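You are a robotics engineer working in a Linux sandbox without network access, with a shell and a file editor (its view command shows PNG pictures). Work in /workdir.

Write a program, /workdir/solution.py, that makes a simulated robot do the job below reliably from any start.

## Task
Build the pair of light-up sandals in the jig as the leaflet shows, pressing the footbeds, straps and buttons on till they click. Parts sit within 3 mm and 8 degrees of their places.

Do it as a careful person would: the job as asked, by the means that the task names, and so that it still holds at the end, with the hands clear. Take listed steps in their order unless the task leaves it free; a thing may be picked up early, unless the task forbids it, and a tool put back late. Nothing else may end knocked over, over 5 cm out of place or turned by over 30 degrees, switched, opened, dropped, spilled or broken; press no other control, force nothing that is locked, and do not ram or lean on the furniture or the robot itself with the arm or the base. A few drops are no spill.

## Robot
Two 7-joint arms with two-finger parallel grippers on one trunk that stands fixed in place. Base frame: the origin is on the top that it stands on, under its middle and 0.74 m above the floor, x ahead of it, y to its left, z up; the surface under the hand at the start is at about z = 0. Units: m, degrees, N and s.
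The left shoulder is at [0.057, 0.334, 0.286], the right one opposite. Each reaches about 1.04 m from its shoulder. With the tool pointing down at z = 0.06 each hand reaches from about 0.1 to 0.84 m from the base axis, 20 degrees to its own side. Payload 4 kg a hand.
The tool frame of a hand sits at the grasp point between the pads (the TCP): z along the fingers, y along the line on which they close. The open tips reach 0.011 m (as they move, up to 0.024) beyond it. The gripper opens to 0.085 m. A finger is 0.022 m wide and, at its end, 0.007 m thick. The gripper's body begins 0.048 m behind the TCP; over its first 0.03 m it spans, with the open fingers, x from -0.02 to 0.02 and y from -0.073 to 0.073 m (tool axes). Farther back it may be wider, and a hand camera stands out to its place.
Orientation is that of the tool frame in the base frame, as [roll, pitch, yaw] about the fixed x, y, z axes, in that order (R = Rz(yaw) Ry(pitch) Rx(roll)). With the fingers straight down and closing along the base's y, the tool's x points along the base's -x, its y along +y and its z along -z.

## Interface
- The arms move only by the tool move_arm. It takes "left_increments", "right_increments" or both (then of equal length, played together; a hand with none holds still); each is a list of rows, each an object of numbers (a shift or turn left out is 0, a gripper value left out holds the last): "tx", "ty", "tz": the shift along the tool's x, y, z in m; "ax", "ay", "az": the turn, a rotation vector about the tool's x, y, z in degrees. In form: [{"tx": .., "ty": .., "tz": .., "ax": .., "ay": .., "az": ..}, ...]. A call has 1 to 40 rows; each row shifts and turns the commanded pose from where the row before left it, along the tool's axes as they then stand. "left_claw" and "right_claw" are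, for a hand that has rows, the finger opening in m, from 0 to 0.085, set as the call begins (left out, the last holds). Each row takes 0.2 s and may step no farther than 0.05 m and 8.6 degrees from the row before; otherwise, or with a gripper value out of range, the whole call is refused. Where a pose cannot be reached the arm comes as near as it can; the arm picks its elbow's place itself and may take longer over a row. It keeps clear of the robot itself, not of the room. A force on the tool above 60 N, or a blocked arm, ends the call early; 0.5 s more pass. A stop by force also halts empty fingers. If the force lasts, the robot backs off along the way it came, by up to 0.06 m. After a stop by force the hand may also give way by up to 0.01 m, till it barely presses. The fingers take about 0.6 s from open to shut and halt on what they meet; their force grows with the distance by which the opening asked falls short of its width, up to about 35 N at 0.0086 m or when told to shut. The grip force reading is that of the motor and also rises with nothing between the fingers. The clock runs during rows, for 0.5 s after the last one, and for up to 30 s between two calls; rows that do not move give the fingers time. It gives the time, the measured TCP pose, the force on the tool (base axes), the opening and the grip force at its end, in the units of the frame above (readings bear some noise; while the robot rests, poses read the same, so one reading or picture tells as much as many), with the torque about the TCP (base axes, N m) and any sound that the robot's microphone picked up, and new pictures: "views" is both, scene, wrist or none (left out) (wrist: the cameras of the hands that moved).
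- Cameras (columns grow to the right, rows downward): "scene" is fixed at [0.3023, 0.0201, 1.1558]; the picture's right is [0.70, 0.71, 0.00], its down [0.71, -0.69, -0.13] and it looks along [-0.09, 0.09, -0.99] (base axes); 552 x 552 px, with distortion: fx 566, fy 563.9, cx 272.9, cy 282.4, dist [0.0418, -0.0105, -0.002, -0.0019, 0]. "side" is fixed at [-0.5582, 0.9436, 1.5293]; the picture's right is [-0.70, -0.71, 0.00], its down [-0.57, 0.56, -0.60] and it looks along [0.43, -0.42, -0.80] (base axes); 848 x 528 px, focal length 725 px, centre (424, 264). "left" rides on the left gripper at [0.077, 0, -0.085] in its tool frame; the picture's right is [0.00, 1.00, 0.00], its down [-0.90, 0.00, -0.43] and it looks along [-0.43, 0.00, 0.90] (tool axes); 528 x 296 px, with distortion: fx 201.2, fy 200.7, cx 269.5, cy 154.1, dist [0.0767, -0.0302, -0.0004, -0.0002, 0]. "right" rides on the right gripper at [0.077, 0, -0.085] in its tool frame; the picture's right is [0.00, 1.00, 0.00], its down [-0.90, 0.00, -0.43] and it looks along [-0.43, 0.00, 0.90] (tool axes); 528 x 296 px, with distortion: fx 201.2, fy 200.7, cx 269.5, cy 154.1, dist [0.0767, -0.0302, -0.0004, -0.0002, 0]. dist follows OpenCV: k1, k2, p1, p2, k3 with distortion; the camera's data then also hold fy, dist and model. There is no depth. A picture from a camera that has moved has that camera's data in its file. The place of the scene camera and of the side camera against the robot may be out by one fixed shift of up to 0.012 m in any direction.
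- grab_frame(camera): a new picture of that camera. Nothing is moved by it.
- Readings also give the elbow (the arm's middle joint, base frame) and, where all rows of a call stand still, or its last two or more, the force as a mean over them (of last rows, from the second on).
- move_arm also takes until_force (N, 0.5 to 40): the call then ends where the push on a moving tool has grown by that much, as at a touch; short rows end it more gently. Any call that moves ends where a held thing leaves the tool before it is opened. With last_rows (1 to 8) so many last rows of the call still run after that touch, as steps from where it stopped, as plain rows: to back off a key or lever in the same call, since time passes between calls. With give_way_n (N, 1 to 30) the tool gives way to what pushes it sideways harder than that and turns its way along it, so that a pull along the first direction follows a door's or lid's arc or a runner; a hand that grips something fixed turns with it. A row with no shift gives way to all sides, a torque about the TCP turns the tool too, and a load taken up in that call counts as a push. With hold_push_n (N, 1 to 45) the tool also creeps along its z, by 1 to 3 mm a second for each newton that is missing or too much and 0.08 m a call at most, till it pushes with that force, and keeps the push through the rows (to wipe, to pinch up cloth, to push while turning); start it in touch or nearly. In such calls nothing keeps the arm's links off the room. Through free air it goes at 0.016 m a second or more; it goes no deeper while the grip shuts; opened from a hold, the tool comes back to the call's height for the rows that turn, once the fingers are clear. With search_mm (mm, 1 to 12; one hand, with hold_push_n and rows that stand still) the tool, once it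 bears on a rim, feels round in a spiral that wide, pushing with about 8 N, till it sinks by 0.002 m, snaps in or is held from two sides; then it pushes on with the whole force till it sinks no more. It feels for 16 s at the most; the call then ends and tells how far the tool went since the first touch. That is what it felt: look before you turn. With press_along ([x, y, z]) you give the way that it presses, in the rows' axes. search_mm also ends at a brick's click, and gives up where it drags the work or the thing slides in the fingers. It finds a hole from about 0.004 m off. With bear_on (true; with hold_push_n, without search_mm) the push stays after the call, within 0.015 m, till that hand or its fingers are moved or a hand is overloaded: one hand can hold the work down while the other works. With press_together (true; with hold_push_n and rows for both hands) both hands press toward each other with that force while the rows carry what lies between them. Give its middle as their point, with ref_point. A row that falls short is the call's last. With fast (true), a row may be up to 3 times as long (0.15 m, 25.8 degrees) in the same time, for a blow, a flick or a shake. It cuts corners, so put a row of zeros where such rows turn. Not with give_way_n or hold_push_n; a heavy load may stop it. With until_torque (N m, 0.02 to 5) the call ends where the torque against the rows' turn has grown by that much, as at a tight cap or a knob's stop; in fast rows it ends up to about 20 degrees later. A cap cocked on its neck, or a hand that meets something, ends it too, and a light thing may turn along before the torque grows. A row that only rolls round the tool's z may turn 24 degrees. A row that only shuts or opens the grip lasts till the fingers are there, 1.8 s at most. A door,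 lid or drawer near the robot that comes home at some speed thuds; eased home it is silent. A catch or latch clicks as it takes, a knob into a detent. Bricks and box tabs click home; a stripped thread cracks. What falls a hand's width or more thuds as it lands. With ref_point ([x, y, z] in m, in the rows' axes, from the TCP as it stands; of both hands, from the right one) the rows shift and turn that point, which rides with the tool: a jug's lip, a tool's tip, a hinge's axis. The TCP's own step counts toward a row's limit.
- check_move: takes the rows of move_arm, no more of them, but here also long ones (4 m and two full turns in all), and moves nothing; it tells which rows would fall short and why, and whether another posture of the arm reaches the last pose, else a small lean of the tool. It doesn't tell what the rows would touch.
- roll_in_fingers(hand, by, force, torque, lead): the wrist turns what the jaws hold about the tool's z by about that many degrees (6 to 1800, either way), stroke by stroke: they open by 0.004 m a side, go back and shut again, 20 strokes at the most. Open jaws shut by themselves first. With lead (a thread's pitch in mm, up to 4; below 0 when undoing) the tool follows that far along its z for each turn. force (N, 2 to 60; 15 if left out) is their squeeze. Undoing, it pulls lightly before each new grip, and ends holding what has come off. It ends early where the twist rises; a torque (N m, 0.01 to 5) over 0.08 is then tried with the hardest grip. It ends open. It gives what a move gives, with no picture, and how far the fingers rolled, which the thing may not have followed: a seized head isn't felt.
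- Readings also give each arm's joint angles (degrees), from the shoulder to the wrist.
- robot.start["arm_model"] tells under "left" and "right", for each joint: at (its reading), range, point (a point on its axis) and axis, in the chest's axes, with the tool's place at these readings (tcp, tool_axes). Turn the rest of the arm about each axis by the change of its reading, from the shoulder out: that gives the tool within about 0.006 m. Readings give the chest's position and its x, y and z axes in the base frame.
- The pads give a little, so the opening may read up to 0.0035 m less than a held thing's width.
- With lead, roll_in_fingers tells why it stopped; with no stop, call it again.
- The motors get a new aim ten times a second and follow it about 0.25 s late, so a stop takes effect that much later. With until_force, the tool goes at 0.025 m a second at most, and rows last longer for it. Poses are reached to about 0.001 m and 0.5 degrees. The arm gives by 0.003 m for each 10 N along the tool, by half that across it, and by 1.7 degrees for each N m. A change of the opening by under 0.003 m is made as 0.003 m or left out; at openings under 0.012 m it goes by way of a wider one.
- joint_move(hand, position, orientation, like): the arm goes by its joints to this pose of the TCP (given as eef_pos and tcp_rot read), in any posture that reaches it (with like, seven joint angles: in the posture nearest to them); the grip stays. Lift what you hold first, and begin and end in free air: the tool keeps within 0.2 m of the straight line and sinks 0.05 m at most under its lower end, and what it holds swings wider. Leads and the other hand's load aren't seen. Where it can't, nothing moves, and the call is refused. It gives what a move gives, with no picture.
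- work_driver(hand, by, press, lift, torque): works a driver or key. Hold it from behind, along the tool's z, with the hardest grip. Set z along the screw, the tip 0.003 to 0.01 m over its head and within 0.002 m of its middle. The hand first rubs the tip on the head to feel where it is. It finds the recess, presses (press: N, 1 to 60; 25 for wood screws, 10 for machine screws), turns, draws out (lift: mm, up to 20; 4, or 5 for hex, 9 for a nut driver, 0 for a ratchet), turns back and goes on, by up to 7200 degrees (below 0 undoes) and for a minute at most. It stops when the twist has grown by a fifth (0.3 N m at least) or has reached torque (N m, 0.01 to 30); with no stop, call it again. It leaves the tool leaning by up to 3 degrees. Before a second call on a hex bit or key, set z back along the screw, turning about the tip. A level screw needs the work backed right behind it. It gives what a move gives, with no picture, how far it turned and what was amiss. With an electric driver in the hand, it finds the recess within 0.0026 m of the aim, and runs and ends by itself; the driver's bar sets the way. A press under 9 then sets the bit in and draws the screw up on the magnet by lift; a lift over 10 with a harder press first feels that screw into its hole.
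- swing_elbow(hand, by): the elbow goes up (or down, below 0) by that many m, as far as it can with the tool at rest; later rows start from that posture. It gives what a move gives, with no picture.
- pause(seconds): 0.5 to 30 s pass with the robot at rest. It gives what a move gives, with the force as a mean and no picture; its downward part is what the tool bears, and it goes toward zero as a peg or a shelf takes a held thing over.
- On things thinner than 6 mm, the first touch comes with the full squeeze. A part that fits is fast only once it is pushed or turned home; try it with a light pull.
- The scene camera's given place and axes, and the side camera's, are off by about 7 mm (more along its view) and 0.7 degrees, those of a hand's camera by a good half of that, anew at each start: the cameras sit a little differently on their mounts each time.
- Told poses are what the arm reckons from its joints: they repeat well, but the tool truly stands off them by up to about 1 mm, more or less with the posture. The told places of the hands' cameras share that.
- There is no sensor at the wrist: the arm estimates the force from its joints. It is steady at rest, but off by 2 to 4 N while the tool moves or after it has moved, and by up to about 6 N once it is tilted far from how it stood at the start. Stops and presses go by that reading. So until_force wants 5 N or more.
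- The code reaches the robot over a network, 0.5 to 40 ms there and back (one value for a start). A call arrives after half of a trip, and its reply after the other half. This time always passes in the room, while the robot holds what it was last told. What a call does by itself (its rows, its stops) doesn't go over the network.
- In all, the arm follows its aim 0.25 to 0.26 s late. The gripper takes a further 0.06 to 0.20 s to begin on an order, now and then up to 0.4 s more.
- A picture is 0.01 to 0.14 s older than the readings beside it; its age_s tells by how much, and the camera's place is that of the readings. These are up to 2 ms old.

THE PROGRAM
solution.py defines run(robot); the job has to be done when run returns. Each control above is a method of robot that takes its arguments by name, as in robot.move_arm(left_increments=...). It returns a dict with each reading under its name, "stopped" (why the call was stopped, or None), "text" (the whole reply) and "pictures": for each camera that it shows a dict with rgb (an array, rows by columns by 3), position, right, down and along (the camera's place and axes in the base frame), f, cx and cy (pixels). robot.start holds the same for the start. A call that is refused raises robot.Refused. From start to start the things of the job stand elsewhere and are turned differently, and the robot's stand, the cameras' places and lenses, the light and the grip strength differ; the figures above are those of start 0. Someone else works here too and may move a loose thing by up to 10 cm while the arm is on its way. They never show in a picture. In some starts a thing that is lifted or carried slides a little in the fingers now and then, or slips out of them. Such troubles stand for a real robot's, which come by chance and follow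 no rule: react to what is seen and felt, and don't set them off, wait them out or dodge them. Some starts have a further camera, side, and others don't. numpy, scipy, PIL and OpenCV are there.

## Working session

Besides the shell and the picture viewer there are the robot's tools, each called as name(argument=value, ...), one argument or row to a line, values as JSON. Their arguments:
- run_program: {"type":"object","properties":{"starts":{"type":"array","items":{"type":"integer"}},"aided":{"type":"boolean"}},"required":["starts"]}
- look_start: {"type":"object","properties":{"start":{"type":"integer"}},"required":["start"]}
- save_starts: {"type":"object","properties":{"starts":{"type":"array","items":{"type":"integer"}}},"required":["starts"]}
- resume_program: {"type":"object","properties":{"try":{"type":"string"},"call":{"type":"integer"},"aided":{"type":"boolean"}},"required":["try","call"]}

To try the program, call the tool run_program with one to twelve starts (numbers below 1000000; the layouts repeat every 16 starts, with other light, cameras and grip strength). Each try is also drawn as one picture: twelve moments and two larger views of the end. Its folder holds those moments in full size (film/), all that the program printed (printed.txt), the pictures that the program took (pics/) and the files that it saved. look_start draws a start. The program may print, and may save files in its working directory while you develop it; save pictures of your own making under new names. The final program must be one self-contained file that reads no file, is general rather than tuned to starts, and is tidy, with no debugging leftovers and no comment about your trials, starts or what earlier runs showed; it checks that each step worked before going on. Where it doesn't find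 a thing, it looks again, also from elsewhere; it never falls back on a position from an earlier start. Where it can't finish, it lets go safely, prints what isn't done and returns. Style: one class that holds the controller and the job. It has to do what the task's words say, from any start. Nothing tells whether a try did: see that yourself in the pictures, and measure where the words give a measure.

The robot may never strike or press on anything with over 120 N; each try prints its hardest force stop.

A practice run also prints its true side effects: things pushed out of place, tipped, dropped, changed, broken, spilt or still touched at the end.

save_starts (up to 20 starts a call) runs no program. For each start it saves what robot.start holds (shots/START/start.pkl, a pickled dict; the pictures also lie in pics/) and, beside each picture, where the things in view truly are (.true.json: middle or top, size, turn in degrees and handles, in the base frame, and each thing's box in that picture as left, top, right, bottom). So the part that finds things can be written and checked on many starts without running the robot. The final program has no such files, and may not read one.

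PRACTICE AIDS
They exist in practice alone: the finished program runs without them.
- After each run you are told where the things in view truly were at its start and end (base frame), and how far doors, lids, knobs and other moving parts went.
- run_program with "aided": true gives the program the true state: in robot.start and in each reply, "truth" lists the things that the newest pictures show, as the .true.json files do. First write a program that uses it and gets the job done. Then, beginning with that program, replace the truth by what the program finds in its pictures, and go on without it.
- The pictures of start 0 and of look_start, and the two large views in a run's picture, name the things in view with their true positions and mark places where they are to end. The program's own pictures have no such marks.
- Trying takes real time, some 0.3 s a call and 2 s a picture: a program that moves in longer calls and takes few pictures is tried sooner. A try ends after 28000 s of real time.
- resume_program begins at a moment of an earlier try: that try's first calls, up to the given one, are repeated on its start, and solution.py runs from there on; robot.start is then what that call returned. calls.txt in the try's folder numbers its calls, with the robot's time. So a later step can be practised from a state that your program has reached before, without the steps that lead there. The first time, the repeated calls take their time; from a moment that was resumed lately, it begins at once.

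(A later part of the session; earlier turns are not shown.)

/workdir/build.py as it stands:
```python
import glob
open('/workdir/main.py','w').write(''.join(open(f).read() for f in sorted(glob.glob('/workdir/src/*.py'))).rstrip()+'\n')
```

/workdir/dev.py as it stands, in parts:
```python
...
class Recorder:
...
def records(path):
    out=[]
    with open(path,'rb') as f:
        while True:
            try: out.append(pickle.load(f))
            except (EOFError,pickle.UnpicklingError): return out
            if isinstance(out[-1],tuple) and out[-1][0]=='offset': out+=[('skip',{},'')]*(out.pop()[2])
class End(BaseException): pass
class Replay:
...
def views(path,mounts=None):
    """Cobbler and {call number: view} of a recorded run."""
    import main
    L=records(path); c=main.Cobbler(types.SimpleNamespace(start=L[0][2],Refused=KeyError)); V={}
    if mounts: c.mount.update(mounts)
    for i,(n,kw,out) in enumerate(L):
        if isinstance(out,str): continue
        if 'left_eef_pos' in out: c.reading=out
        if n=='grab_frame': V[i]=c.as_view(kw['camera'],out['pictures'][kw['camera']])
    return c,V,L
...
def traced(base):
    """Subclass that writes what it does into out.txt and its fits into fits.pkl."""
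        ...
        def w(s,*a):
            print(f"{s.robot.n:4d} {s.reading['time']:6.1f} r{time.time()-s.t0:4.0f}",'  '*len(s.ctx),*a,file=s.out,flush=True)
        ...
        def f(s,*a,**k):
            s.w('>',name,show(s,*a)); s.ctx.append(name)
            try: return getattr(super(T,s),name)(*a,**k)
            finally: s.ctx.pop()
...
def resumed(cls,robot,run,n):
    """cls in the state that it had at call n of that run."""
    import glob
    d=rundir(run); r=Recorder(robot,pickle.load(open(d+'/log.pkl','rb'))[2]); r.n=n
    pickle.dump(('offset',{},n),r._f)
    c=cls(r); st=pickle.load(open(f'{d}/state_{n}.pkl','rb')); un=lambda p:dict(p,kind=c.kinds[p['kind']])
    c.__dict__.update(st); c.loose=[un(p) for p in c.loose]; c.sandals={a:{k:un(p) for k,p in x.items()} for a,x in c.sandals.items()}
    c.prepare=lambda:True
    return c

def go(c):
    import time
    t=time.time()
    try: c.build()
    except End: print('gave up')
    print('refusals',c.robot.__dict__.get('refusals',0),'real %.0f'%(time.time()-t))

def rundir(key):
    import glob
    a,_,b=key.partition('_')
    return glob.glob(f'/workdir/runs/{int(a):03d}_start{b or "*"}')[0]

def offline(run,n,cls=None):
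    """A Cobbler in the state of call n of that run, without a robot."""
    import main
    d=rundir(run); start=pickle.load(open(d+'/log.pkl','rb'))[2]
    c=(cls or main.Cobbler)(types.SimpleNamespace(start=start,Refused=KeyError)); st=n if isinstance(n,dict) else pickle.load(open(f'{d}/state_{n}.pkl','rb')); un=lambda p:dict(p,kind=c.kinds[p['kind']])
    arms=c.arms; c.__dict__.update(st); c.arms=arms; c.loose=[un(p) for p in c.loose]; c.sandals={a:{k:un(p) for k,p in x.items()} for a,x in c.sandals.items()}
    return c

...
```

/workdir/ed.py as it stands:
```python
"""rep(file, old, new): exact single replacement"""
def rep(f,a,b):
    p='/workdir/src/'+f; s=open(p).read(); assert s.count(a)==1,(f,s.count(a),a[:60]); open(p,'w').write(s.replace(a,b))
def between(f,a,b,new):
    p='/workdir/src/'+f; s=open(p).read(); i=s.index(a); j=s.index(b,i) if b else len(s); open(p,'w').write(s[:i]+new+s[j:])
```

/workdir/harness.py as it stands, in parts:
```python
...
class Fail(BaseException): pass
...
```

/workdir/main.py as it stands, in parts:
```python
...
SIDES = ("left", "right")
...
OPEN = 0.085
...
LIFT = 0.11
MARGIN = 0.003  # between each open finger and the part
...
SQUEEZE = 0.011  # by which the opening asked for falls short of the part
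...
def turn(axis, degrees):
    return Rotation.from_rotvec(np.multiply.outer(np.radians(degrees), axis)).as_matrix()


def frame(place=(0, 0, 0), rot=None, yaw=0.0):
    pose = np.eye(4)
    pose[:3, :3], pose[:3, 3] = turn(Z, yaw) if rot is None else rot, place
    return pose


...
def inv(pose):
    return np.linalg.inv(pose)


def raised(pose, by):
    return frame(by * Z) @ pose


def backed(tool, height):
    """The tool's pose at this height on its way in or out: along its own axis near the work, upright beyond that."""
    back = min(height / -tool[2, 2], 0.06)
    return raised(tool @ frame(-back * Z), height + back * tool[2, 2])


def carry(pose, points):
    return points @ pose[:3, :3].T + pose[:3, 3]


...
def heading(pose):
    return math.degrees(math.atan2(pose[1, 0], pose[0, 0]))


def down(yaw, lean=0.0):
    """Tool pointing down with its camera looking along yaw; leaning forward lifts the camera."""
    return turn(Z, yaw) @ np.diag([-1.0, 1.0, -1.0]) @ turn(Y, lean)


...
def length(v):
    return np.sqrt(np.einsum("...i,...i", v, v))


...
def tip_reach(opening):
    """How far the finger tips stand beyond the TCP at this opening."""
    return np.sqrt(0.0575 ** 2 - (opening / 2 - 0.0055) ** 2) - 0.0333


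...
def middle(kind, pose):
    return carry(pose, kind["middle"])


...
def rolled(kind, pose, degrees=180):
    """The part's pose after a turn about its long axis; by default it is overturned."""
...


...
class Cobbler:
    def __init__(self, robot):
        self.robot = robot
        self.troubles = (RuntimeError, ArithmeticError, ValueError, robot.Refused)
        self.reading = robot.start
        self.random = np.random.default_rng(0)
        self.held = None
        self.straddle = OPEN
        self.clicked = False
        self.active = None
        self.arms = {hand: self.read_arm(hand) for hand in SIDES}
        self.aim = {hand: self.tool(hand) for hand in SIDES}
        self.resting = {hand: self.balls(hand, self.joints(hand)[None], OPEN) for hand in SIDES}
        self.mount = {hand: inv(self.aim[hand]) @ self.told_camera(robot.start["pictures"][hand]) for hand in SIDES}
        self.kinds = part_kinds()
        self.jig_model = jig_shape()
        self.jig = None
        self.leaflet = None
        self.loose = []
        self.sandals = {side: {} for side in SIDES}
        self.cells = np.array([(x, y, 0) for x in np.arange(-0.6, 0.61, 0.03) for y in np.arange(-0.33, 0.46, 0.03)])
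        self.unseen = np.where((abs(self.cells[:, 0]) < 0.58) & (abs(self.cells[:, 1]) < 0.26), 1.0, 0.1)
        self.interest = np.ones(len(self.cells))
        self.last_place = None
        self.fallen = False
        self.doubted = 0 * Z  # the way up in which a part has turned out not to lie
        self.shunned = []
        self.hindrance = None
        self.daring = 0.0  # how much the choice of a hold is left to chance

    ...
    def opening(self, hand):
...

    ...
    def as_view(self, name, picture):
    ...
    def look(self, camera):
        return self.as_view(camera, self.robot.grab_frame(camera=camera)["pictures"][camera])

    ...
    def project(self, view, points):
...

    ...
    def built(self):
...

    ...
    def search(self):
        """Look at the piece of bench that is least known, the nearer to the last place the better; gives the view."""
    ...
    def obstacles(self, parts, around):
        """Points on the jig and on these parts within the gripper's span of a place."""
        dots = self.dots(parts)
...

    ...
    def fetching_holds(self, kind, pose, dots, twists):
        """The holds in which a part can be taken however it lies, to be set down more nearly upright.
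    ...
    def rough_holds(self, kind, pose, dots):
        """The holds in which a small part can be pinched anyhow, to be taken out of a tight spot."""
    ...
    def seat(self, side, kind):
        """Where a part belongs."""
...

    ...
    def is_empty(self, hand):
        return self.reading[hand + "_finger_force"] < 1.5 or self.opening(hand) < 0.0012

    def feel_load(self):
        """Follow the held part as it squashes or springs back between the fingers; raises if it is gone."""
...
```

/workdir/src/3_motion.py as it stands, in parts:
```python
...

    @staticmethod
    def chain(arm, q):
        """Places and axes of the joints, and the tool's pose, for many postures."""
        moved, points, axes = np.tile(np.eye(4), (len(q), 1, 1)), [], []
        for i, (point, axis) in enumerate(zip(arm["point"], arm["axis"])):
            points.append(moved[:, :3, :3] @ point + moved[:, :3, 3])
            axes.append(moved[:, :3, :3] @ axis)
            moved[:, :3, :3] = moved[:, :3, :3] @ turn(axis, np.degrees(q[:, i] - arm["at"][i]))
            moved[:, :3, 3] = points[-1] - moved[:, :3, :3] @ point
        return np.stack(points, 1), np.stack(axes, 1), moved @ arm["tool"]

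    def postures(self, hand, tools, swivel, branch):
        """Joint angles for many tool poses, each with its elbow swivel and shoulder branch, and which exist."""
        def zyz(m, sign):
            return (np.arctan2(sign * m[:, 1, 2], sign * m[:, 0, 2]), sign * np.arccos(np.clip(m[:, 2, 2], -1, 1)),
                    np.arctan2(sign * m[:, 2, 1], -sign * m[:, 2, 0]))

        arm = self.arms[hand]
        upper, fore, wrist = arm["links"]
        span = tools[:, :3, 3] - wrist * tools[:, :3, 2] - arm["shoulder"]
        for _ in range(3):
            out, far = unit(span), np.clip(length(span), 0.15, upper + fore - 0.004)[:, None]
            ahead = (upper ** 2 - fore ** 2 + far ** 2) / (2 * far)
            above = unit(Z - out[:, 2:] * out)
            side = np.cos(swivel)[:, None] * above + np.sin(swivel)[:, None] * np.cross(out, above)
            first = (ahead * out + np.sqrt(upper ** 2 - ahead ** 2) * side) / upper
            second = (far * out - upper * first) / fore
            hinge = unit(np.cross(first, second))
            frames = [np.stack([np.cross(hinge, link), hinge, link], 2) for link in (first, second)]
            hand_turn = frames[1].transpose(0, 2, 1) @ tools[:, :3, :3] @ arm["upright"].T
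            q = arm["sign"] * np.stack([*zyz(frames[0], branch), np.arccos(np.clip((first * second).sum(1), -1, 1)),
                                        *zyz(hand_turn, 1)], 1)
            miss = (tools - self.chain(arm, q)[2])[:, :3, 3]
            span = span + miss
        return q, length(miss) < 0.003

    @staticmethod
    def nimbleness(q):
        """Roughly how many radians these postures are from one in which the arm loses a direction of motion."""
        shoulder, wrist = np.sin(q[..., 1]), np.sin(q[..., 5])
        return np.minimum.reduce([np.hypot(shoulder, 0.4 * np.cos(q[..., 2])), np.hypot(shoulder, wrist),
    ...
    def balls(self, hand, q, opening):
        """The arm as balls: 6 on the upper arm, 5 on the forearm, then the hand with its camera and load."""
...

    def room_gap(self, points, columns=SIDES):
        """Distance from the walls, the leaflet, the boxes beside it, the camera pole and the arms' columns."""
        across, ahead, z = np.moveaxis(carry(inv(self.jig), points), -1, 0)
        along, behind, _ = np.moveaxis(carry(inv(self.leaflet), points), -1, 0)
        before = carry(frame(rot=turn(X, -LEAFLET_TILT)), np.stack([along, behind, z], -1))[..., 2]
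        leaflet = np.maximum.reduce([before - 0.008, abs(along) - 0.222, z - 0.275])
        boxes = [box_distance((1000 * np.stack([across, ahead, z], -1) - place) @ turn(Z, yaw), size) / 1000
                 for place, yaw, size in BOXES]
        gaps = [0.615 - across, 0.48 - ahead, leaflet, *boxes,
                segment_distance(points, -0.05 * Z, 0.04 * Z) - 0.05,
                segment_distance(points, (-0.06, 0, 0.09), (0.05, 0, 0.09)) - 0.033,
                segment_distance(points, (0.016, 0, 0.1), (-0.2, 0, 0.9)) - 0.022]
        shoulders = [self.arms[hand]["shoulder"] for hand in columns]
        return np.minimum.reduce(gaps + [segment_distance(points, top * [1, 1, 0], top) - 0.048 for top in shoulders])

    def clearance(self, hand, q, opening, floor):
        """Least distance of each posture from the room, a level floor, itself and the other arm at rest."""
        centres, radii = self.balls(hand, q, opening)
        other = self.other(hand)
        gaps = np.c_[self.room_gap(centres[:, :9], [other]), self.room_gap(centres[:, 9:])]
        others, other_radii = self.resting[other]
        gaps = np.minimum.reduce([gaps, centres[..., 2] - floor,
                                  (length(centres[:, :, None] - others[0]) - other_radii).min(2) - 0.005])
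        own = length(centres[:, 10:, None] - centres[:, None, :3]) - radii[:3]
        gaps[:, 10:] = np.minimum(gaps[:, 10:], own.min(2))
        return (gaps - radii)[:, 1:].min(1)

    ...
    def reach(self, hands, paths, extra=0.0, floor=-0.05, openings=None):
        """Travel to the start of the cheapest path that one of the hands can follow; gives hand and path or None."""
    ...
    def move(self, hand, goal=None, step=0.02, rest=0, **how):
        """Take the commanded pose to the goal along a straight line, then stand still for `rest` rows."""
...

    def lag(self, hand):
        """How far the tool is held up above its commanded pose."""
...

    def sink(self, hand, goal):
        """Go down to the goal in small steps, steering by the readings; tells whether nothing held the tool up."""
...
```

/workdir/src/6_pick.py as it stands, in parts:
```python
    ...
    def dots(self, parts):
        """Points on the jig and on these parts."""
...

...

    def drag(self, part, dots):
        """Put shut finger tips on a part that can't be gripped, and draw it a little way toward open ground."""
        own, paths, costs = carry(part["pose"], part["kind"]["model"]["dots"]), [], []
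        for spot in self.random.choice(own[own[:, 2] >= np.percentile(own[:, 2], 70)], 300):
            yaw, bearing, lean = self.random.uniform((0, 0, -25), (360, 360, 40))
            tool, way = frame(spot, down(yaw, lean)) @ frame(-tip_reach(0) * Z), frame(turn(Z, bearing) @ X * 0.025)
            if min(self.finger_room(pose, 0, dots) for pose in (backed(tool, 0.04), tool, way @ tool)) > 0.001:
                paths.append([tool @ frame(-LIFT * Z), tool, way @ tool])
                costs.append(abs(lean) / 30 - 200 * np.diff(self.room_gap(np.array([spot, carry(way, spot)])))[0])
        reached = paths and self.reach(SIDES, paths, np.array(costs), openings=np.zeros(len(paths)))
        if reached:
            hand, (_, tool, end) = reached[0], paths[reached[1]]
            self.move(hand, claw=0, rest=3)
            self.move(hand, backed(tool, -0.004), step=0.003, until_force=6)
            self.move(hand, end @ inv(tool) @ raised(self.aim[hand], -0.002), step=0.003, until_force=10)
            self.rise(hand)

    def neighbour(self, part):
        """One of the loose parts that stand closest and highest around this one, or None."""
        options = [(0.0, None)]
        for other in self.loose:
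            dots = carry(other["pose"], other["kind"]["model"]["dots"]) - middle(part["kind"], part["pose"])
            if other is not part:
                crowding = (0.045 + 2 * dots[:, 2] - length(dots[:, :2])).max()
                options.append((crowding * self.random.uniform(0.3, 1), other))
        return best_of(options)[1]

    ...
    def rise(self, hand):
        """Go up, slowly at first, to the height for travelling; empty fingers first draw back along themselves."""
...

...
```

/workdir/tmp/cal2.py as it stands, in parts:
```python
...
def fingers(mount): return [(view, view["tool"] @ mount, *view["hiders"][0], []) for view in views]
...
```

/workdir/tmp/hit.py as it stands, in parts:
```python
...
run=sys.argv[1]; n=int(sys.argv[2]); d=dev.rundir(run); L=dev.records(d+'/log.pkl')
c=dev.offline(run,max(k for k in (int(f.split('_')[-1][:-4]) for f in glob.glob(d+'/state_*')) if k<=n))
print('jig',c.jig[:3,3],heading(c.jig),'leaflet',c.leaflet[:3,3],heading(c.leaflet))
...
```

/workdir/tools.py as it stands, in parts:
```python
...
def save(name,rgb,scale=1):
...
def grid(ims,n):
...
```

```bash
cd /workdir; cat > tmp/prof.py <<'E'
import dev,main,numpy as np,cv2,tools,glob
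from main import *
run='36_173'; d=dev.rundir(run); L=dev.records(d+'/log.pkl')
n0=sorted(int(f.split('_')[-1][:-4]) for f in glob.glob(d+'/state_*'))[0]; c=dev.offline(run,n0); ims=[]; got=set()
for n,(name,kw,out) in enumerate(L):
    if isinstance(out,str): continue
    if 'left_eef_pos' in out: c.reading=out
    if name=='grab_frame' and kw['camera'] in SIDES and n>n0:
        h=kw['camera']; o=c.opening(h); key=int(o*1000//20)
        v=c.as_view(h,out['pictures'][h])
        if key in got or v['rgb'][150:,100:420].mean()<55 or c.reading[h+'_finger_force']>1.5: continue
        got.add(key)
        ys,zs=np.meshgrid(np.arange(-0.012,0.05,0.0002)+o/2,tip_reach(o)+np.arange(0.005,-0.07,-0.0002))
        P=carry(v['tool'],np.stack([0*ys+0.0075,ys,zs],-1))
        im=cv2.remap(v['rgb'],np.float32(c.project(v,P)),None,cv2.INTER_CUBIC)
        im=(255*(im.clip(0,255)/255)**0.5).astype(np.uint8)
        for k in range(0,50,10): cv2.line(im,(60+5*k,0),(60+5*k,400),(0,255,0),1)
        for k in range(0,70,10): cv2.line(im,(0,25+5*k),(400,25+5*k),(0,255,0),1)
        cv2.putText(im,'%d %.0f'%(n,o*1e3),(3,16),0,0.6,(255,255,0),2); ims.append(im[:375,:310])
tools.save('a',tools.grid(ims,4))
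E
./py tmp/prof.py
```

```text
(no output)
```

View /workdir/tmp/a.png

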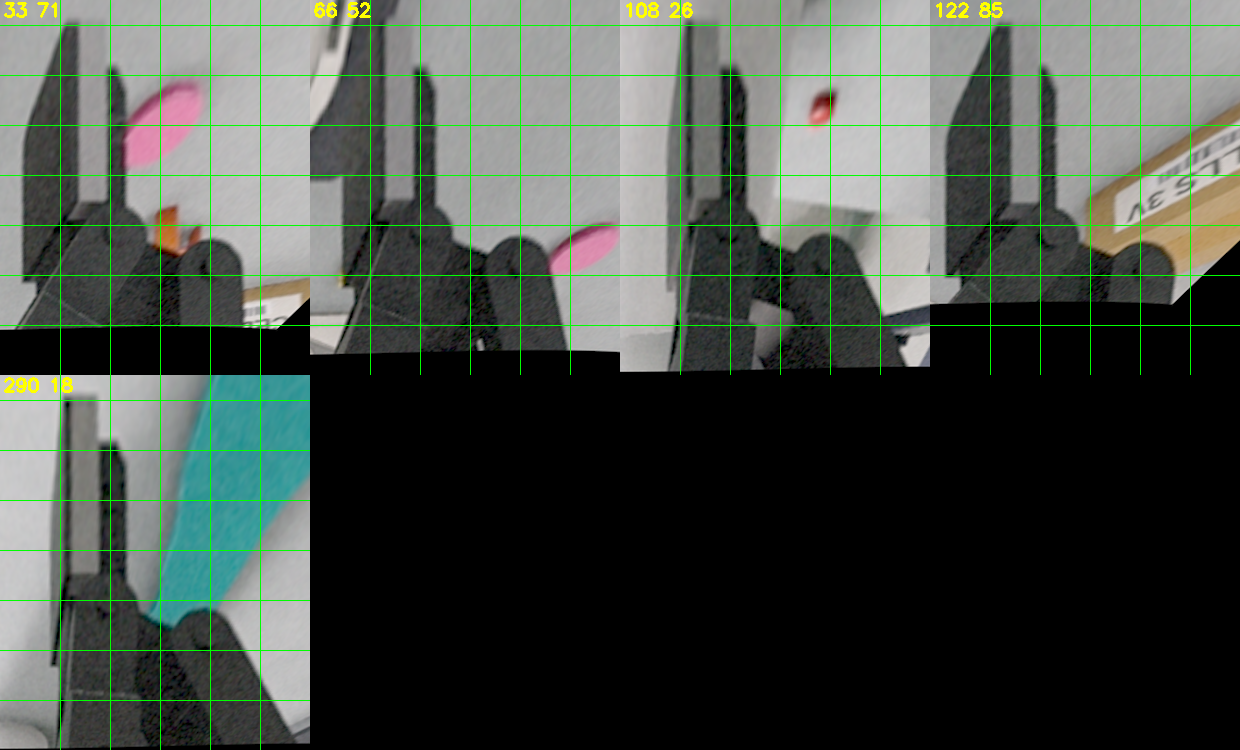

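```bash
cd /workdir; cat > tmp/e.py <<'E'
from ed import *
rep('3_motion.py','''    def room_gap(self, points, columns=SIDES):
''','''    def room_gap(self, points, columns=SIDES, margin=0.008):
''')
rep('3_motion.py','[before - 0.008, abs(along)','[before - margin, abs(along)')
rep('3_motion.py','''        """Least distance of each posture from the room, a level floor, itself and the other arm at rest."""
        centres, radii = self.balls(hand, q, opening)
        other = self.other(hand)
        gaps = np.c_[self.room_gap(centres[:, :9], [other]), self.room_gap(centres[:, 9:])]
''','''        """Least distance of each posture from the room, a level floor, itself and the other arm at rest.

        The finger tips, which feel their way at the bench, may come close to the foot of the leaflet."""
        centres, radii = self.balls(hand, q, opening)
        other, margin = self.other(hand), np.clip(0.3 * centres[:, 9:, 2] - 0.01, -0.005, 0.008)
        gaps = np.c_[self.room_gap(centres[:, :9], [other]), self.room_gap(centres[:, 9:], SIDES, margin)]
''')
between('6_pick.py','    def drag(self','    def neighbour','''    @staticmethod
    def threading_room(tool, opening, dots):
        """Least distance of these points from the gripper, if they may also lie between its fingers."""
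        half, tip = opening / 2, tip_reach(opening)
        x, y, z = abs(carry(inv(tool), dots) + [0, 0, 1]).T
        boxes = [(0.011, half, 0.008, 0), (0.009, half, 0.013, 0.009), (0.009, half, 0.018, 0.02),
                 (0.02, 0, half + 0.036, 0.036)]
        return math.sqrt(min(((x - deep).clip(0) ** 2 + np.maximum(inner - y, y - inner - thick).clip(0) ** 2
                              + (z - 1 - tip + back).clip(0) ** 2).min(initial=0.01)
                             for deep, inner, thick, back in boxes))

    def ways_out(self, own, dots):
        """Level shifts of a part with these corners, each with a cost that is low if it leads to open ground."""
        tall = dots[dots[:, 2] > own[:, 2].min() + 0.003]
        solid, plan = cKDTree(tall), cKDTree(tall[:, :2])
        for bearing, far in itertools.product(range(0, 360, 15), (0.015, 0.03, 0.045, 0.06)):
            way = far * turn(Z, heading(self.jig) + bearing) @ X
            blocked = solid.query(own + np.linspace(0.3, 1, 8)[:, None, None] * way)[0].min() < 0.0015
            room = min(plan.query((own + way)[:, :2])[0].min(), self.room_gap(own + way).min(), 0.02)
            inward = np.diff(length((own[0] + [0 * way, way] - self.jig[:3, 3])[:, :2]))[0]
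            yield 3 * blocked - room / 0.005 + far / 0.03 + 10 * inward + self.random.uniform(0, 1), frame(way)

    def strokes(self, part, dots):
        """(cost, tool pose, shift, opening) for ways in which one finger tip can lie on the part and draw it out."""
        own = carry(part["pose"], part["kind"]["model"]["dots"])
        top, touches = own[own[:, 2] > own[:, 2].max() - 0.002], []
        for _ in range(2500):
            yaw, lean, roll, opening = map(self.random.choice, (
                range(0, 360, 30), (0, 0, 20, -20, 35), (0, 0, 8, -8, 25, -25, 40, -40), (0, 0.045, OPEN)))
            rot = down(heading(self.jig) + yaw, lean) @ turn(X, roll)
            edge = np.sign(-rot[2].round(3)) * [0.007, 0.0035, 0]
            side = np.sign(edge[1]) or self.random.choice((-1, 1))
            spot = self.random.choice(top, 3).mean(0)
            tool = frame(spot, rot) @ frame(-edge - [0, side * (opening / 2 + 0.004), tip_reach(opening)])
            room = min(self.threading_room(backed(tool, height), opening, dots) for height in (0, 0.015, 0.04))
            if room > 0.0003:
                touches.append(((abs(lean) + abs(roll)) / 30 + math.exp(-room / 0.002)
                                + length((spot - top.mean(0))[:2]) / 0.005, tool, opening))
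        touches.sort(key=lambda touch: touch[0])
        for cost, way in sorted(self.ways_out(carry(part["pose"], part["kind"]["corners"]), dots), key=lambda w: w[0]):
            for more, tool, opening in touches[:60]:
                poses = [frame(way[:3, 3] * share) @ tool for share in (1, 0.5, 0.25, 0.75)] + [backed(way @ tool, 0.02)]
                if all(self.threading_room(pose, opening, dots) > 0.0003 for pose in poses):
                    yield cost + more, tool, way, opening

    def drag(self, part, dots):
        """Put a finger tip on a part that can't be gripped, and draw it toward open ground."""
        strokes = list(itertools.islice(self.strokes(part, dots), 200))
        if not strokes:
            return
        costs, tools, ways, openings = zip(*strokes)
        paths = [[backed(tool, LIFT), tool, way @ tool] for tool, way in zip(tools, ways)]
        reached = self.reach(SIDES, paths, np.array(costs), openings=np.array(openings))
        if reached:
            hand, (_, tool, way, self.straddle) = reached[0], strokes[reached[1]]
            self.move(hand, claw=self.straddle, rest=3)
            if not self.move(hand, backed(tool, 0.05), until_force=7):
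                self.move(hand, backed(tool, 0.005), step=0.004, until_force=7)
                self.sink(hand, raised(tool, -0.004))
                self.move(hand, way @ raised(self.aim[hand], max(self.lag(hand) - 0.0015, 0)), step=0.003,
                          until_force=10)
                self.last_place = carry(way, self.last_place)
            self.rise(hand)

''')
E
./py tmp/e.py; python3 build.py; awk 'length>120' src/*.py; cat st.py; ls runs/036_start172 | head -30; ls -d runs/*/approach_* | wc -l
```

```text
                poses = [frame(way[:3, 3] * share) @ tool for share in (1, 0.5, 0.25, 0.75)] + [backed(way @ tool, 0.02)]
"""st.py run n [to] [name=regex] : story of the install that begins at call n"""
import sys,re,dev,main,numpy as np
d=dev.rundir(sys.argv[1]); a=int(sys.argv[2]); o=dict(x.split('=') for x in sys.argv[3:] if '=' in x); b=[int(x) for x in sys.argv[3:] if '=' not in x]; b=b[0] if b else None
ev=[]; name=None; started=False
for l in open(d+'/out.txt'):
    n=int(l[:4]); t=re.sub(r'\s+',' ',l[18:]).replace('[ ','[').replace(' ]',']').strip()
    if '====' in t and n<=a and not (started and n>a): name=t.split('==== ')[1].split(' ',1)[1]; ev=[]; started=n==a
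    elif '====' in t and (b is None or n>b): b=b or n; break
    if n<a or (b and n>b): continue
    if re.search(o.get('show','NOTE|DROP|> pick|> place|set_aside|STUDY|> search|fit|> enter|press_from_above$'),t) or ' grasp ' in l or 'stopped' in t or 'heard' in t:
        t=re.sub(r'err \[.*?\] F \[.*?\] ','',t); t=re.sub(r'(\d+\.\d)\d+',r'\1',t) if 'fit' not in t else re.sub(r'(q\d\.\d\d).*? at',r'\1 at',t); t=t.replace('stopped in row','row').replace("{'stopped': ",'').replace('the force on the tool changed by as much as was asked','force')
        t=re.sub(r'NOTE .*?sandal: ','NOTE ',t)
        if ev and (t.startswith('> search') and ev[-1][1].startswith('> search')): ev[-1]=(ev[-1][0],ev[-1][1]+'+')
        elif ev and t.startswith('grasp') and ev[-1][1].startswith('grasp'): ev[-1]=(n,t[:100])
        else: ev.append((n,t[:100]))
L=dev.records(d+'/log.pkl'); seen=[]; last=None; pat=o.get('name',name.replace('left ','').replace('right ',''))
for i,(nm,kw,out) in enumerate(L[:(b or len(L))+1]):
    if isinstance(out,str): continue
    if 'left_eef_pos' in out: last=out
    for t in out.get('truth') or []:
        if re.search(pat,str(t.get('name'))):
            c=np.array(t['centre'])*1e3; near=min(np.linalg.norm(np.array(last[h+'_eef_pos'])*1e3-c) if last[h+'_finger_force']>1 else 999 for h in('left','right'))
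            key=np.r_[c,t['yaw']/3,t['tilt']/3]
            if (near<70 and 'all' not in o) or any(abs(key-k).max()<2.5 for k in seen): continue
            seen.append(key)
            if i>=a: ev.append((i+0.5,f"      TRUE {t['name']} {c.round().astype(int)} yaw {t['yaw']:.0f} tilt {t['tilt']}"))
print(name)
for n,t in sorted(ev,key=lambda e:e[0])[:int(o.get('max',70))]: print(int(n),t)
approach_222.pkl
approach_255.pkl
approach_296.pkl
approach_322.pkl
calls.txt
film
film.png
fits.pkl
log.pkl
out.txt
pics
printed.txt
solution.py
state_1020.pkl
state_1072.pkl
state_1156.pkl
state_1281.pkl
state_1346.pkl
state_1374.pkl
state_1401.pkl
state_1460.pkl
state_29.pkl
state_393.pkl
state_431.pkl
state_463.pkl
state_549.pkl
state_601.pkl
state_650.pkl
state_681.pkl
state_747.pkl
66
```

```bash
cd /workdir; cat > tmp/e.py <<'E'
from ed import *
between('6_pick.py','    @staticmethod\n    def finger_room','    def fitting_holds','''    @staticmethod
    def gripper_room(tool, fingers, dots):
        """Least distance of these points from the gripper's body and its fingers.

        Both are made of boxes: middle and half depth along the tool's x, least and most of |y|, and front end."""
        x, y, z = carry(inv(tool), dots).T
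        body = [(0, 0.04, 0, 0.073, -0.048), (0.078, 0.023, 0, 0.025, -0.072), (-0.04, 0.028, 0, 0.03, -0.097)]
        squares = [(abs(x - ahead) - deep).clip(0) ** 2 + np.maximum(inner - abs(y), abs(y) - outer).clip(0) ** 2
                   + (z - end).clip(0) ** 2 for ahead, deep, inner, outer, end in fingers + body]
        return math.sqrt(np.min(squares, initial=0.01))

    def finger_room(self, tool, width, dots):
        """Least distance of these points from the gripper as it straddles something of this width."""
        half, tip = width / 2 + MARGIN, tip_reach(width)
        return self.gripper_room(tool, [(0, 0.011, 0, half + 0.008, tip), (0, 0.009, 0, half + 0.019, tip - 0.014),
                                        (0, 0.02, 0, half + 0.032, tip - 0.036)], dots)

    def threading_room(self, tools, opening, dots):
        """Least distance of these points, which may lie between the fingers, from the gripper in any of these poses."""
        half, tip = opening / 2, tip_reach(opening)
        fingers = [(0, 0.011, half, half + 0.008, tip), (0, 0.009, half, half + 0.013, tip - 0.009),
                   (0, 0.009, half, half + 0.018, tip - 0.02), (0, 0.02, 0, half + 0.036, tip - 0.036)]
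        return min(self.gripper_room(tool, fingers, dots) for tool in tools)

''')
between('6_pick.py','    @staticmethod\n    def threading_room(tool, opening','    def ways_out','')
between('6_pick.py','    def strokes(self','    def drag(self','''    def strokes(self, part, dots):
        """(cost, tool pose, shift, opening) for ways in which one finger tip can lie on the part and draw it out."""
        own = carry(part["pose"], part["kind"]["model"]["dots"])
        top, touches = own[own[:, 2] > own[:, 2].max() - 0.002], []
        tilts = [(lean, 0) for lean in (0, 0, 0, 20, -20, 35)] + [(0, roll) for roll in (8, -8, 25, -25, 40, -40)]
        for yaw, (lean, roll), opening, side in itertools.product(range(0, 360, 30), tilts, (0, 0.045, OPEN), (-1, 1)):
            rot, spot = down(heading(self.jig) + yaw, lean) @ turn(X, roll), self.random.choice(top, 3).mean(0)
            edge = np.sign(-rot[2].round(3)) * [0.007, 0.0035, 0]
            tool = frame(spot, rot) @ frame(-edge - [0, side * (opening / 2 + 0.004), tip_reach(opening)])
            room = side * edge[1] >= 0 and self.threading_room([tool, backed(tool, 0.02)], opening, dots)
            if room > 0.0003:
                touches.append(((abs(lean) + abs(roll)) / 30 + math.exp(-room / 0.002)
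                                + length((spot - top.mean(0))[:2]) / 0.005, tool, opening))
        touches.sort(key=lambda touch: touch[0])
        for cost, way in sorted(self.ways_out(carry(part["pose"], part["kind"]["corners"]), dots), key=lambda w: w[0]):
            for more, tool, opening in touches[:40]:
                poses = [frame(way[:3, 3] * share) @ tool for share in (0.25, 0.5, 0.75, 1)]
                if self.threading_room([*poses, backed(way @ tool, 0.02)], opening, dots) > 0.0003:
                    yield cost + more, tool, way, opening

''')
E
./py tmp/e.py; python3 build.py; awk 'length>120' src/*.py
cat > tmp/t_drag.py <<'E'
import dev,main,numpy as np,glob,time,pickle,sys
from main import *
run='36_173'; d=dev.rundir(run)
ns=sorted(int(f.split('_')[-1][:-4]) for f in glob.glob(d+'/state_*'))
c=dev.offline(run,ns[16]); print([list(x) for x in c.sandals.values()])
kind=c.kinds['round button']; sole=c.sandals['left']['left outsole']['pose']
for x,y in [(11,21),(0,18),(-10,14),(0,39),(5,-3),(0,-30),(0,-60),(15,-70),(-20,45),(0,55),(53,18)]:
    z=0.0237 if x<40 else 0.0044
    pose=rolled(kind,sole@frame([x/1e3,y/1e3,z])); part=dict(kind=kind,pose=pose,worth=1)
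    dots=c.obstacles(c.built(),pose[:3,3]); t=time.time()
    hs=[len(list(h)) for h in (c.fetching_holds(kind,pose,dots,[0]),c.rough_holds(kind,pose,dots))]
    t1=time.time(); st=list(itertools.islice(c.strokes(part,dots),200)); t2=time.time()
    print((x,y),len(dots),'holds',hs,'strokes',len(st),'%.1f s %.1f s'%(t1-t,t2-t1))
    for cost,tool,way,o in sorted(st,key=lambda s:s[0])[:3]:
        T=inv(sole)@tool; print('    %.2f'%cost,'open',o,'way',(sole[:3,:3].T@way[:3,3]*1e3).round()[:2],'toolz',T[:3,2].round(2),'tooly',T[:3,1].round(2))
E
./py tmp/t_drag.py
```

```text
[['left outsole', 'light module', 'arch shank', 'ball cushion', 'left footbed', 'toe strap', 'instep strap', 'heel strap'], ['right outsole', 'light module', 'arch shank', 'ball cushion', 'right footbed', 'toe strap', 'instep strap', 'heel strap']]
(11, 21) 14936 holds [0, 0] strokes 2 4.5 s 4.3 s
    2.09 open 0.045 way [-14.  -4.] toolz [ 0.  0. -1.] tooly [ 0. -1. -0.]
    2.59 open 0.045 way [-15.  -0.] toolz [ 0.  0. -1.] tooly [ 0. -1. -0.]
(0, 18) 14707 holds [0, 0] strokes 8 3.4 s 6.1 s
    1.56 open 0.045 way [14. -4.] toolz [ 0.  0. -1.] tooly [ 0. -1. -0.]
    1.65 open 0.045 way [15.  0.] toolz [ 0.  0. -1.] tooly [ 0. -1. -0.]
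    1.78 open 0.045 way [-15.  -0.] toolz [ 0.  0. -1.] tooly [ 0. -1. -0.]
(-10, 14) 14445 holds [0, 0] strokes 5 4.4 s 8.5 s
    1.54 open 0.045 way [15.  0.] toolz [ 0.  0. -1.] tooly [-0.  1.  0.]
    1.56 open 0.045 way [14.  4.] toolz [ 0.  0. -1.] tooly [-0.  1.  0.]
    1.65 open 0.045 way [15.  0.] toolz [ 0.  0. -1.] tooly [ 0. -1. -0.]
(0, 39) 14359 holds [0, 0] strokes 0 3.1 s 2.1 s
(5, -3) 14894 holds [0, 0] strokes 0 4.4 s 4.2 s
(0, -30) 14564 holds [4, 2] strokes 200 3.3 s 3.8 s
    -2.54 open 0.085 way [  0. -15.] toolz [ 0.  0. -1.] tooly [1. 0. 0.]
    -2.54 open 0 way [  0. -15.] toolz [ 0.  0. -1.] tooly [1. 0. 0.]
    -2.47 open 0.085 way [  0. -15.] toolz [ 0.  0. -1.] tooly [-0.5  -0.87 -0.  ]
(0, -60) 13641 holds [0, 0] strokes 200 4.5 s 8.3 s
    -2.05 open 0.045 way [ 0. 15.] toolz [ 0.  0. -1.] tooly [-0.5   0.87  0.  ]
    -2.02 open 0.085 way [ 0. 15.] toolz [ 0.  0. -1.] tooly [1. 0. 0.]
    -1.98 open 0.045 way [ 0. 15.] toolz [ 0.  0. -1.] tooly [ 0. -1. -0.]
(15, -70) 13729 holds [0, 0] strokes 29 2.8 s 4.2 s
    -0.10 open 0.085 way [-15.  26.] toolz [ 0.  0. -1.] tooly [ 0.87 -0.5  -0.  ]
    0.17 open 0.085 way [-11.  11.] toolz [ 0.  0. -1.] tooly [ 0.87 -0.5  -0.  ]
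    0.44 open 0.045 way [-15.  26.] toolz [ 0.17  0.3  -0.94] tooly [ 0.87 -0.5  -0.  ]
(-20, 45) 13369 holds [0, 0] strokes 0 4.1 s 3.5 s
(0, 55) 13912 holds [0, 8] strokes 200 3.0 s 4.0 s
    -1.23 open 0.045 way [ 0. 30.] toolz [ 0.   -0.64 -0.77] tooly [-0.   -0.77  0.64]
    -1.18 open 0.085 way [ 0. 30.] toolz [ 0.   -0.64 -0.77] tooly [ 0.    0.77 -0.64]
    -1.18 open 0.045 way [ 8. 29.] toolz [ 0.   -0.64 -0.77] tooly [-0.   -0.77  0.64]
(53, 18) 15310 holds [2, 2] strokes 200 3.0 s 3.5 s
    -1.61 open 0.045 way [  0. -15.] toolz [ 0.  0. -1.] tooly [ 0. -1. -0.]
    -1.49 open 0 way [  0. -15.] toolz [ 0.  0. -1.] tooly [-0.  1.  0.]
    -1.47 open 0.085 way [  0. -15.] toolz [ 0.  0. -1.] tooly [-0.  1.  0.]
```

```bash
cd /workdir; cat > tmp/e.py <<'E'
from ed import *
rep('6_pick.py','(0, 0.02, 0, half + 0.036, tip - 0.036)]\n        return min(','(0, 0.02, min(half, 0.012), half + 0.036, tip - 0.036)]\n        return min(')
rep('6_pick.py','''(0, 0.009, half, half + 0.018, tip - 0.02), (0, 0.02, min(half, 0.012), half + 0.036, tip - 0.036)]''','''(0, 0.009, half, half + 0.018, tip - 0.02), (0, 0.02, min(half, 0.012), half + 0.036, tip - 0.036)]''')
rep('6_pick.py','tilts, (0, 0.045, OPEN), (-1, 1)','tilts, (0, 0.032, OPEN), (-1, 1)')
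rep('6_pick.py','[0].min() < 0.0015\n','[0].min() < 0.001\n')
E
./py tmp/e.py; python3 build.py; awk 'length>120' src/*.py; sed -i 's/\[(11,21),(0,18),(-10,14),.*(53,18)\]/[(11,21),(0,18),(-10,14),(-5,24),(20,17),(0,10),(0,-12)]/' tmp/t_drag.py; ./py tmp/t_drag.py
```

```text
[['left outsole', 'light module', 'arch shank', 'ball cushion', 'left footbed', 'toe strap', 'instep strap', 'heel strap'], ['right outsole', 'light module', 'arch shank', 'ball cushion', 'right footbed', 'toe strap', 'instep strap', 'heel strap']]
(11, 21) 14936 holds [0, 0] strokes 22 4.9 s 5.3 s
    0.37 open 0.032 way [ 43. -12.] toolz [ 0.34  0.   -0.94] tooly [ 0. -1. -0.]
    1.89 open 0.032 way [14. -4.] toolz [ 0.  0. -1.] tooly [ 0. -1. -0.]
    2.09 open 0.032 way [-14.  -4.] toolz [ 0.  0. -1.] tooly [ 0. -1. -0.]
(0, 18) 14707 holds [0, 0] strokes 44 4.3 s 8.1 s
    0.25 open 0.032 way [-60.  -0.] toolz [ 0.  0. -1.] tooly [ 0. -1. -0.]
    0.39 open 0.032 way [45.  0.] toolz [ 0.  0. -1.] tooly [ 0. -1. -0.]
    0.77 open 0.032 way [-60.  -0.] toolz [ 0.  0. -1.] tooly [ 0. -1. -0.]
(-10, 14) 14445 holds [0, 0] strokes 48 3.1 s 5.4 s
    -0.38 open 0.032 way [-58.  16.] toolz [ 0.  0. -1.] tooly [-0.  1.  0.]
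    0.14 open 0.032 way [-58.  16.] toolz [ 0.34  0.   -0.94] tooly [ 0. -1. -0.]
    0.28 open 0.032 way [-58.  16.] toolz [ 0.34  0.   -0.94] tooly [-0.  1.  0.]
(-5, 24) 14512 holds [0, 0] strokes 0 3.1 s 2.3 s
(20, 17) 15111 holds [0, 0] strokes 72 4.8 s 13.2 s
    -0.54 open 0.032 way [30.  0.] toolz [ 0.  0. -1.] tooly [ 0. -1. -0.]
    -0.06 open 0.032 way [30.  0.] toolz [ 0.   -0.14 -0.99] tooly [ 0.    0.99 -0.14]
    0.10 open 0.032 way [30.  0.] toolz [ 0.  0. -1.] tooly [-0.  1.  0.]
(0, 10) 14771 holds [0, 0] strokes 38 3.4 s 6.5 s
    2.46 open 0.032 way [14.  4.] toolz [ 0.  0. -1.] tooly [-0.  1.  0.]
    2.49 open 0.032 way [15.  0.] toolz [ 0.  0. -1.] tooly [-0.  1.  0.]
    2.63 open 0.032 way [14.  4.] toolz [ 0.  0. -1.] tooly [ 0. -1. -0.]
(0, -12) 14751 holds [0, 0] strokes 1 3.6 s 4.7 s
    2.21 open 0.085 way [  4. -14.] toolz [ 0.    0.42 -0.91] tooly [-0.    0.91  0.42]
```

```bash
cd /workdir; cat > tmp/e.py <<'E'
from ed import *
rep('6_pick.py','''(0, 0.009, half, half + 0.018, tip - 0.02), (0, 0.02, min(half, 0.012), half + 0.036, tip - 0.036)]''','''(0, 0.02, min(half, 0.012), half + 0.036, tip - 0.036)]''')
rep('6_pick.py','''[(lean, 0) for lean in (0, 0, 0, 20, -20, 35)] + [(0, roll) for roll in (8, -8, 25, -25, 40, -40)]''','''[(0, 0)] * 5 + [(20, 0), (-20, 0), (35, 0)] + [(0, roll) for roll in (8, -8, 25, -25, 40, -40)]''')
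between('6_pick.py','''            if not self.move(hand, backed(tool, 0.05), until_force=7):''','''    def neighbour''','''            if not (self.move(hand, backed(tool, 0.05), until_force=7)
                    or self.move(hand, backed(tool, 0.005), step=0.004, until_force=7)
                    or self.sink(hand, raised(tool, -0.008)) or (self.tool(hand) - tool)[2, 3] > 0.003):
                self.move(hand, way @ raised(self.aim[hand], self.lag(hand) - 0.0015), step=0.003, until_force=10)
                self.last_place = carry(way, self.last_place)
            self.rise(hand)

''')
E
./py tmp/e.py; python3 build.py; awk 'length>120' src/*.py; ./py tmp/t_drag.py
cat >> harness.py <<'E'

def corner(base,mode,limit=1500):
    """mode 'leaflet': inlays fall on the leaflet's foot; mode 'button': buttons fall on the sandals."""
    class C(base):
        patience=10**6
        def __init__(s,robot):
            base.__init__(s,robot); s.plan=None; s.rng=np.random.default_rng(int(re.search(r'(\d+)_start(\d+)',os.getcwd()).expand(r'\1\2'))); s.log=[]
        def todo(s):
            skip=('light','arch','ball') if mode=='button' else ('footbed','strap','button')
            return [(a,n) for a,n in base.todo(s) if not any(k in n for k in skip)]
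        def note(s,*a):
            s.w('NOTE',*a); s.log.append(f"#{s.robot.n} "+str(a[0]).split(': ')[-1][:22])
            if s.ctx and len(s.log)>8: raise Fail()
        def look(s,camera):
            if s.reading['time']>limit: raise dev.End()
            return base.look(s,camera)
        def drag(s,part,dots):
            s.w('DRAG',(middle(part['kind'],part['pose'])*1e3).round()); s.log.append('drag')
            return base.drag(s,part,dots)
        def release(s,hand):
            held,s.held=s.held,None; s.w('DROP',mode); s.dropped=s.robot.n; s.plan=None
            s.move(hand,claw=max(held['width'],s.opening(hand))+0.004,rest=3)
            s.move(hand,claw=held['width']-SQUEEZE,rest=3); s.held=held; s.feel_load()
        def align(s,side,hand,kind):
            if s.plan and mode=='button':
                if s.rng.uniform()<0.5:
                    p=carry(s.seat(side,s.kinds['left outsole']),np.array([s.rng.uniform(-0.015,0.015),0.018,0.072]))
                else:
                    p=s.seat(side,kind)[:3,3]+[*s.rng.normal(0,0.003,2),s.rng.uniform(0.012,0.04)]
                s.move(hand,frame(p-(s.aim[hand]@s.held['grip'])[:3,3])@s.aim[hand],rest=2); s.release(hand)
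            elif s.plan:
                spots=[carry(s.leaflet,np.array([s.rng.uniform(-0.2,0.2),s.rng.uniform(-0.012,0.012),0.13])) for _ in range(10)]
                s.plan=None
                if s.reach([hand],[[frame(p,down(y)),frame(p-0.06*Z,down(y))] for p in spots for y in (0,90,180,270)],s.rng.uniform(0,3,40)):
                    s.move(hand,raised(s.aim[hand],-0.06),rest=2); s.release(hand)
                raise RuntimeError('no drop')
            return base.align(s,side,hand,kind)
        def install(s,side,kind):
            s.log=[]; s.dropped=None; t=s.reading['time']; n=s.robot.n; ok=True
            s.plan=('button' in kind['name']) if mode=='button' else 'outsole' not in kind['name']
            try: base.install(s,side,kind)
            except (Fail,RuntimeError):
                ok=False; s.sandals[side][kind['name']]=dict(kind=kind,pose=s.seat(side,kind)); s.fallen=False; s.hindrance=None
            except dev.End:
                print('TIME',n,side[0],kind['name'],'; '.join(s.log)); raise
            if s.dropped or not ok: print('ok' if ok else 'FAIL',n,side[0],kind['name'].split()[0],'%.0fs'%(s.reading['time']-t),'; '.join(s.log[1:])[:200])
    return C
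E
cat > wrap_corner.py <<'E'
import sys,os,re; sys.path.insert(0,'/workdir')
from main import *
import dev,harness
def run(robot):
    n=int(re.search(r'_start(\d+)',os.getcwd()).group(1))
    dev.go(harness.corner(dev.traced(Cobbler),'leaflet' if n in (196,197,200) else 'button')(dev.Recorder(robot)))
E
cp wrap_corner.py solution.py
```

```text
[['left outsole', 'light module', 'arch shank', 'ball cushion', 'left footbed', 'toe strap', 'instep strap', 'heel strap'], ['right outsole', 'light module', 'arch shank', 'ball cushion', 'right footbed', 'toe strap', 'instep strap', 'heel strap']]
(11, 21) 14936 holds [0, 0] strokes 162 4.3 s 22.7 s
    -0.32 open 0.032 way [ 43. -12.] toolz [ 0.  0. -1.] tooly [-0.  1.  0.]
    1.35 open 0.085 way [15.  0.] toolz [ 0.  0. -1.] tooly [-0.  1.  0.]
    1.45 open 0.085 way [-60.  -0.] toolz [ 0.  0. -1.] tooly [-0.  1.  0.]
(0, 18) 14707 holds [0, 0] strokes 200 4.7 s 17.5 s
    -0.02 open 0.032 way [-60.  -0.] toolz [ 0.  0. -1.] tooly [-0.  1.  0.]
    0.06 open 0.085 way [-60.  -0.] toolz [ 0.  0. -1.] tooly [ 0. -1. -0.]
    0.08 open 0.032 way [-60.  -0.] toolz [ 0.  0. -1.] tooly [-0.  1.  0.]
(-10, 14) 14445 holds [0, 0] strokes 144 3.3 s 13.9 s
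    1.03 open 0.032 way [-58.  16.] toolz [ 0.34  0.   -0.94] tooly [ 0. -1. -0.]
    1.34 open 0.032 way [-58.  16.] toolz [ 0.34  0.   -0.94] tooly [-0.  1.  0.]
    1.69 open 0.032 way [30.  0.] toolz [ 0.  0. -1.] tooly [-0.  1.  0.]
(-5, 24) 14512 holds [0, 0] strokes 70 3.8 s 8.3 s
    1.31 open 0.032 way [15.  0.] toolz [ 0.  0. -1.] tooly [ 0. -1. -0.]
    1.32 open 0.032 way [15.  0.] toolz [ 0.  0. -1.] tooly [-0.  1.  0.]
    1.48 open 0.032 way [15.  0.] toolz [ 0.  0. -1.] tooly [-0.  1.  0.]
(20, 17) 15111 holds [0, 0] strokes 193 4.3 s 15.9 s
    -0.69 open 0.032 way [30.  0.] toolz [ 0.  0. -1.] tooly [ 0. -1. -0.]
    -0.53 open 0.032 way [30.  0.] toolz [ 0.   -0.14 -0.99] tooly [ 0.    0.99 -0.14]
    -0.46 open 0.032 way [30.  0.] toolz [ 0.  0. -1.] tooly [ 0. -1. -0.]
(0, 10) 14771 holds [0, 0] strokes 11 3.2 s 6.2 s
    2.09 open 0.032 way [-15.  -0.] toolz [ 0.  0. -1.] tooly [-0.  1.  0.]
    2.11 open 0.032 way [15.  0.] toolz [ 0.  0. -1.] tooly [-0.  1.  0.]
    2.37 open 0.032 way [14.  4.] toolz [ 0.   -0.14 -0.99] tooly [-0.   -0.99  0.14]
(0, -12) 14751 holds [0, 0] strokes 1 3.7 s 3.8 s
    1.45 open 0.085 way [  0. -15.] toolz [ 0.    0.42 -0.91] tooly [-0.    0.91  0.42]
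```

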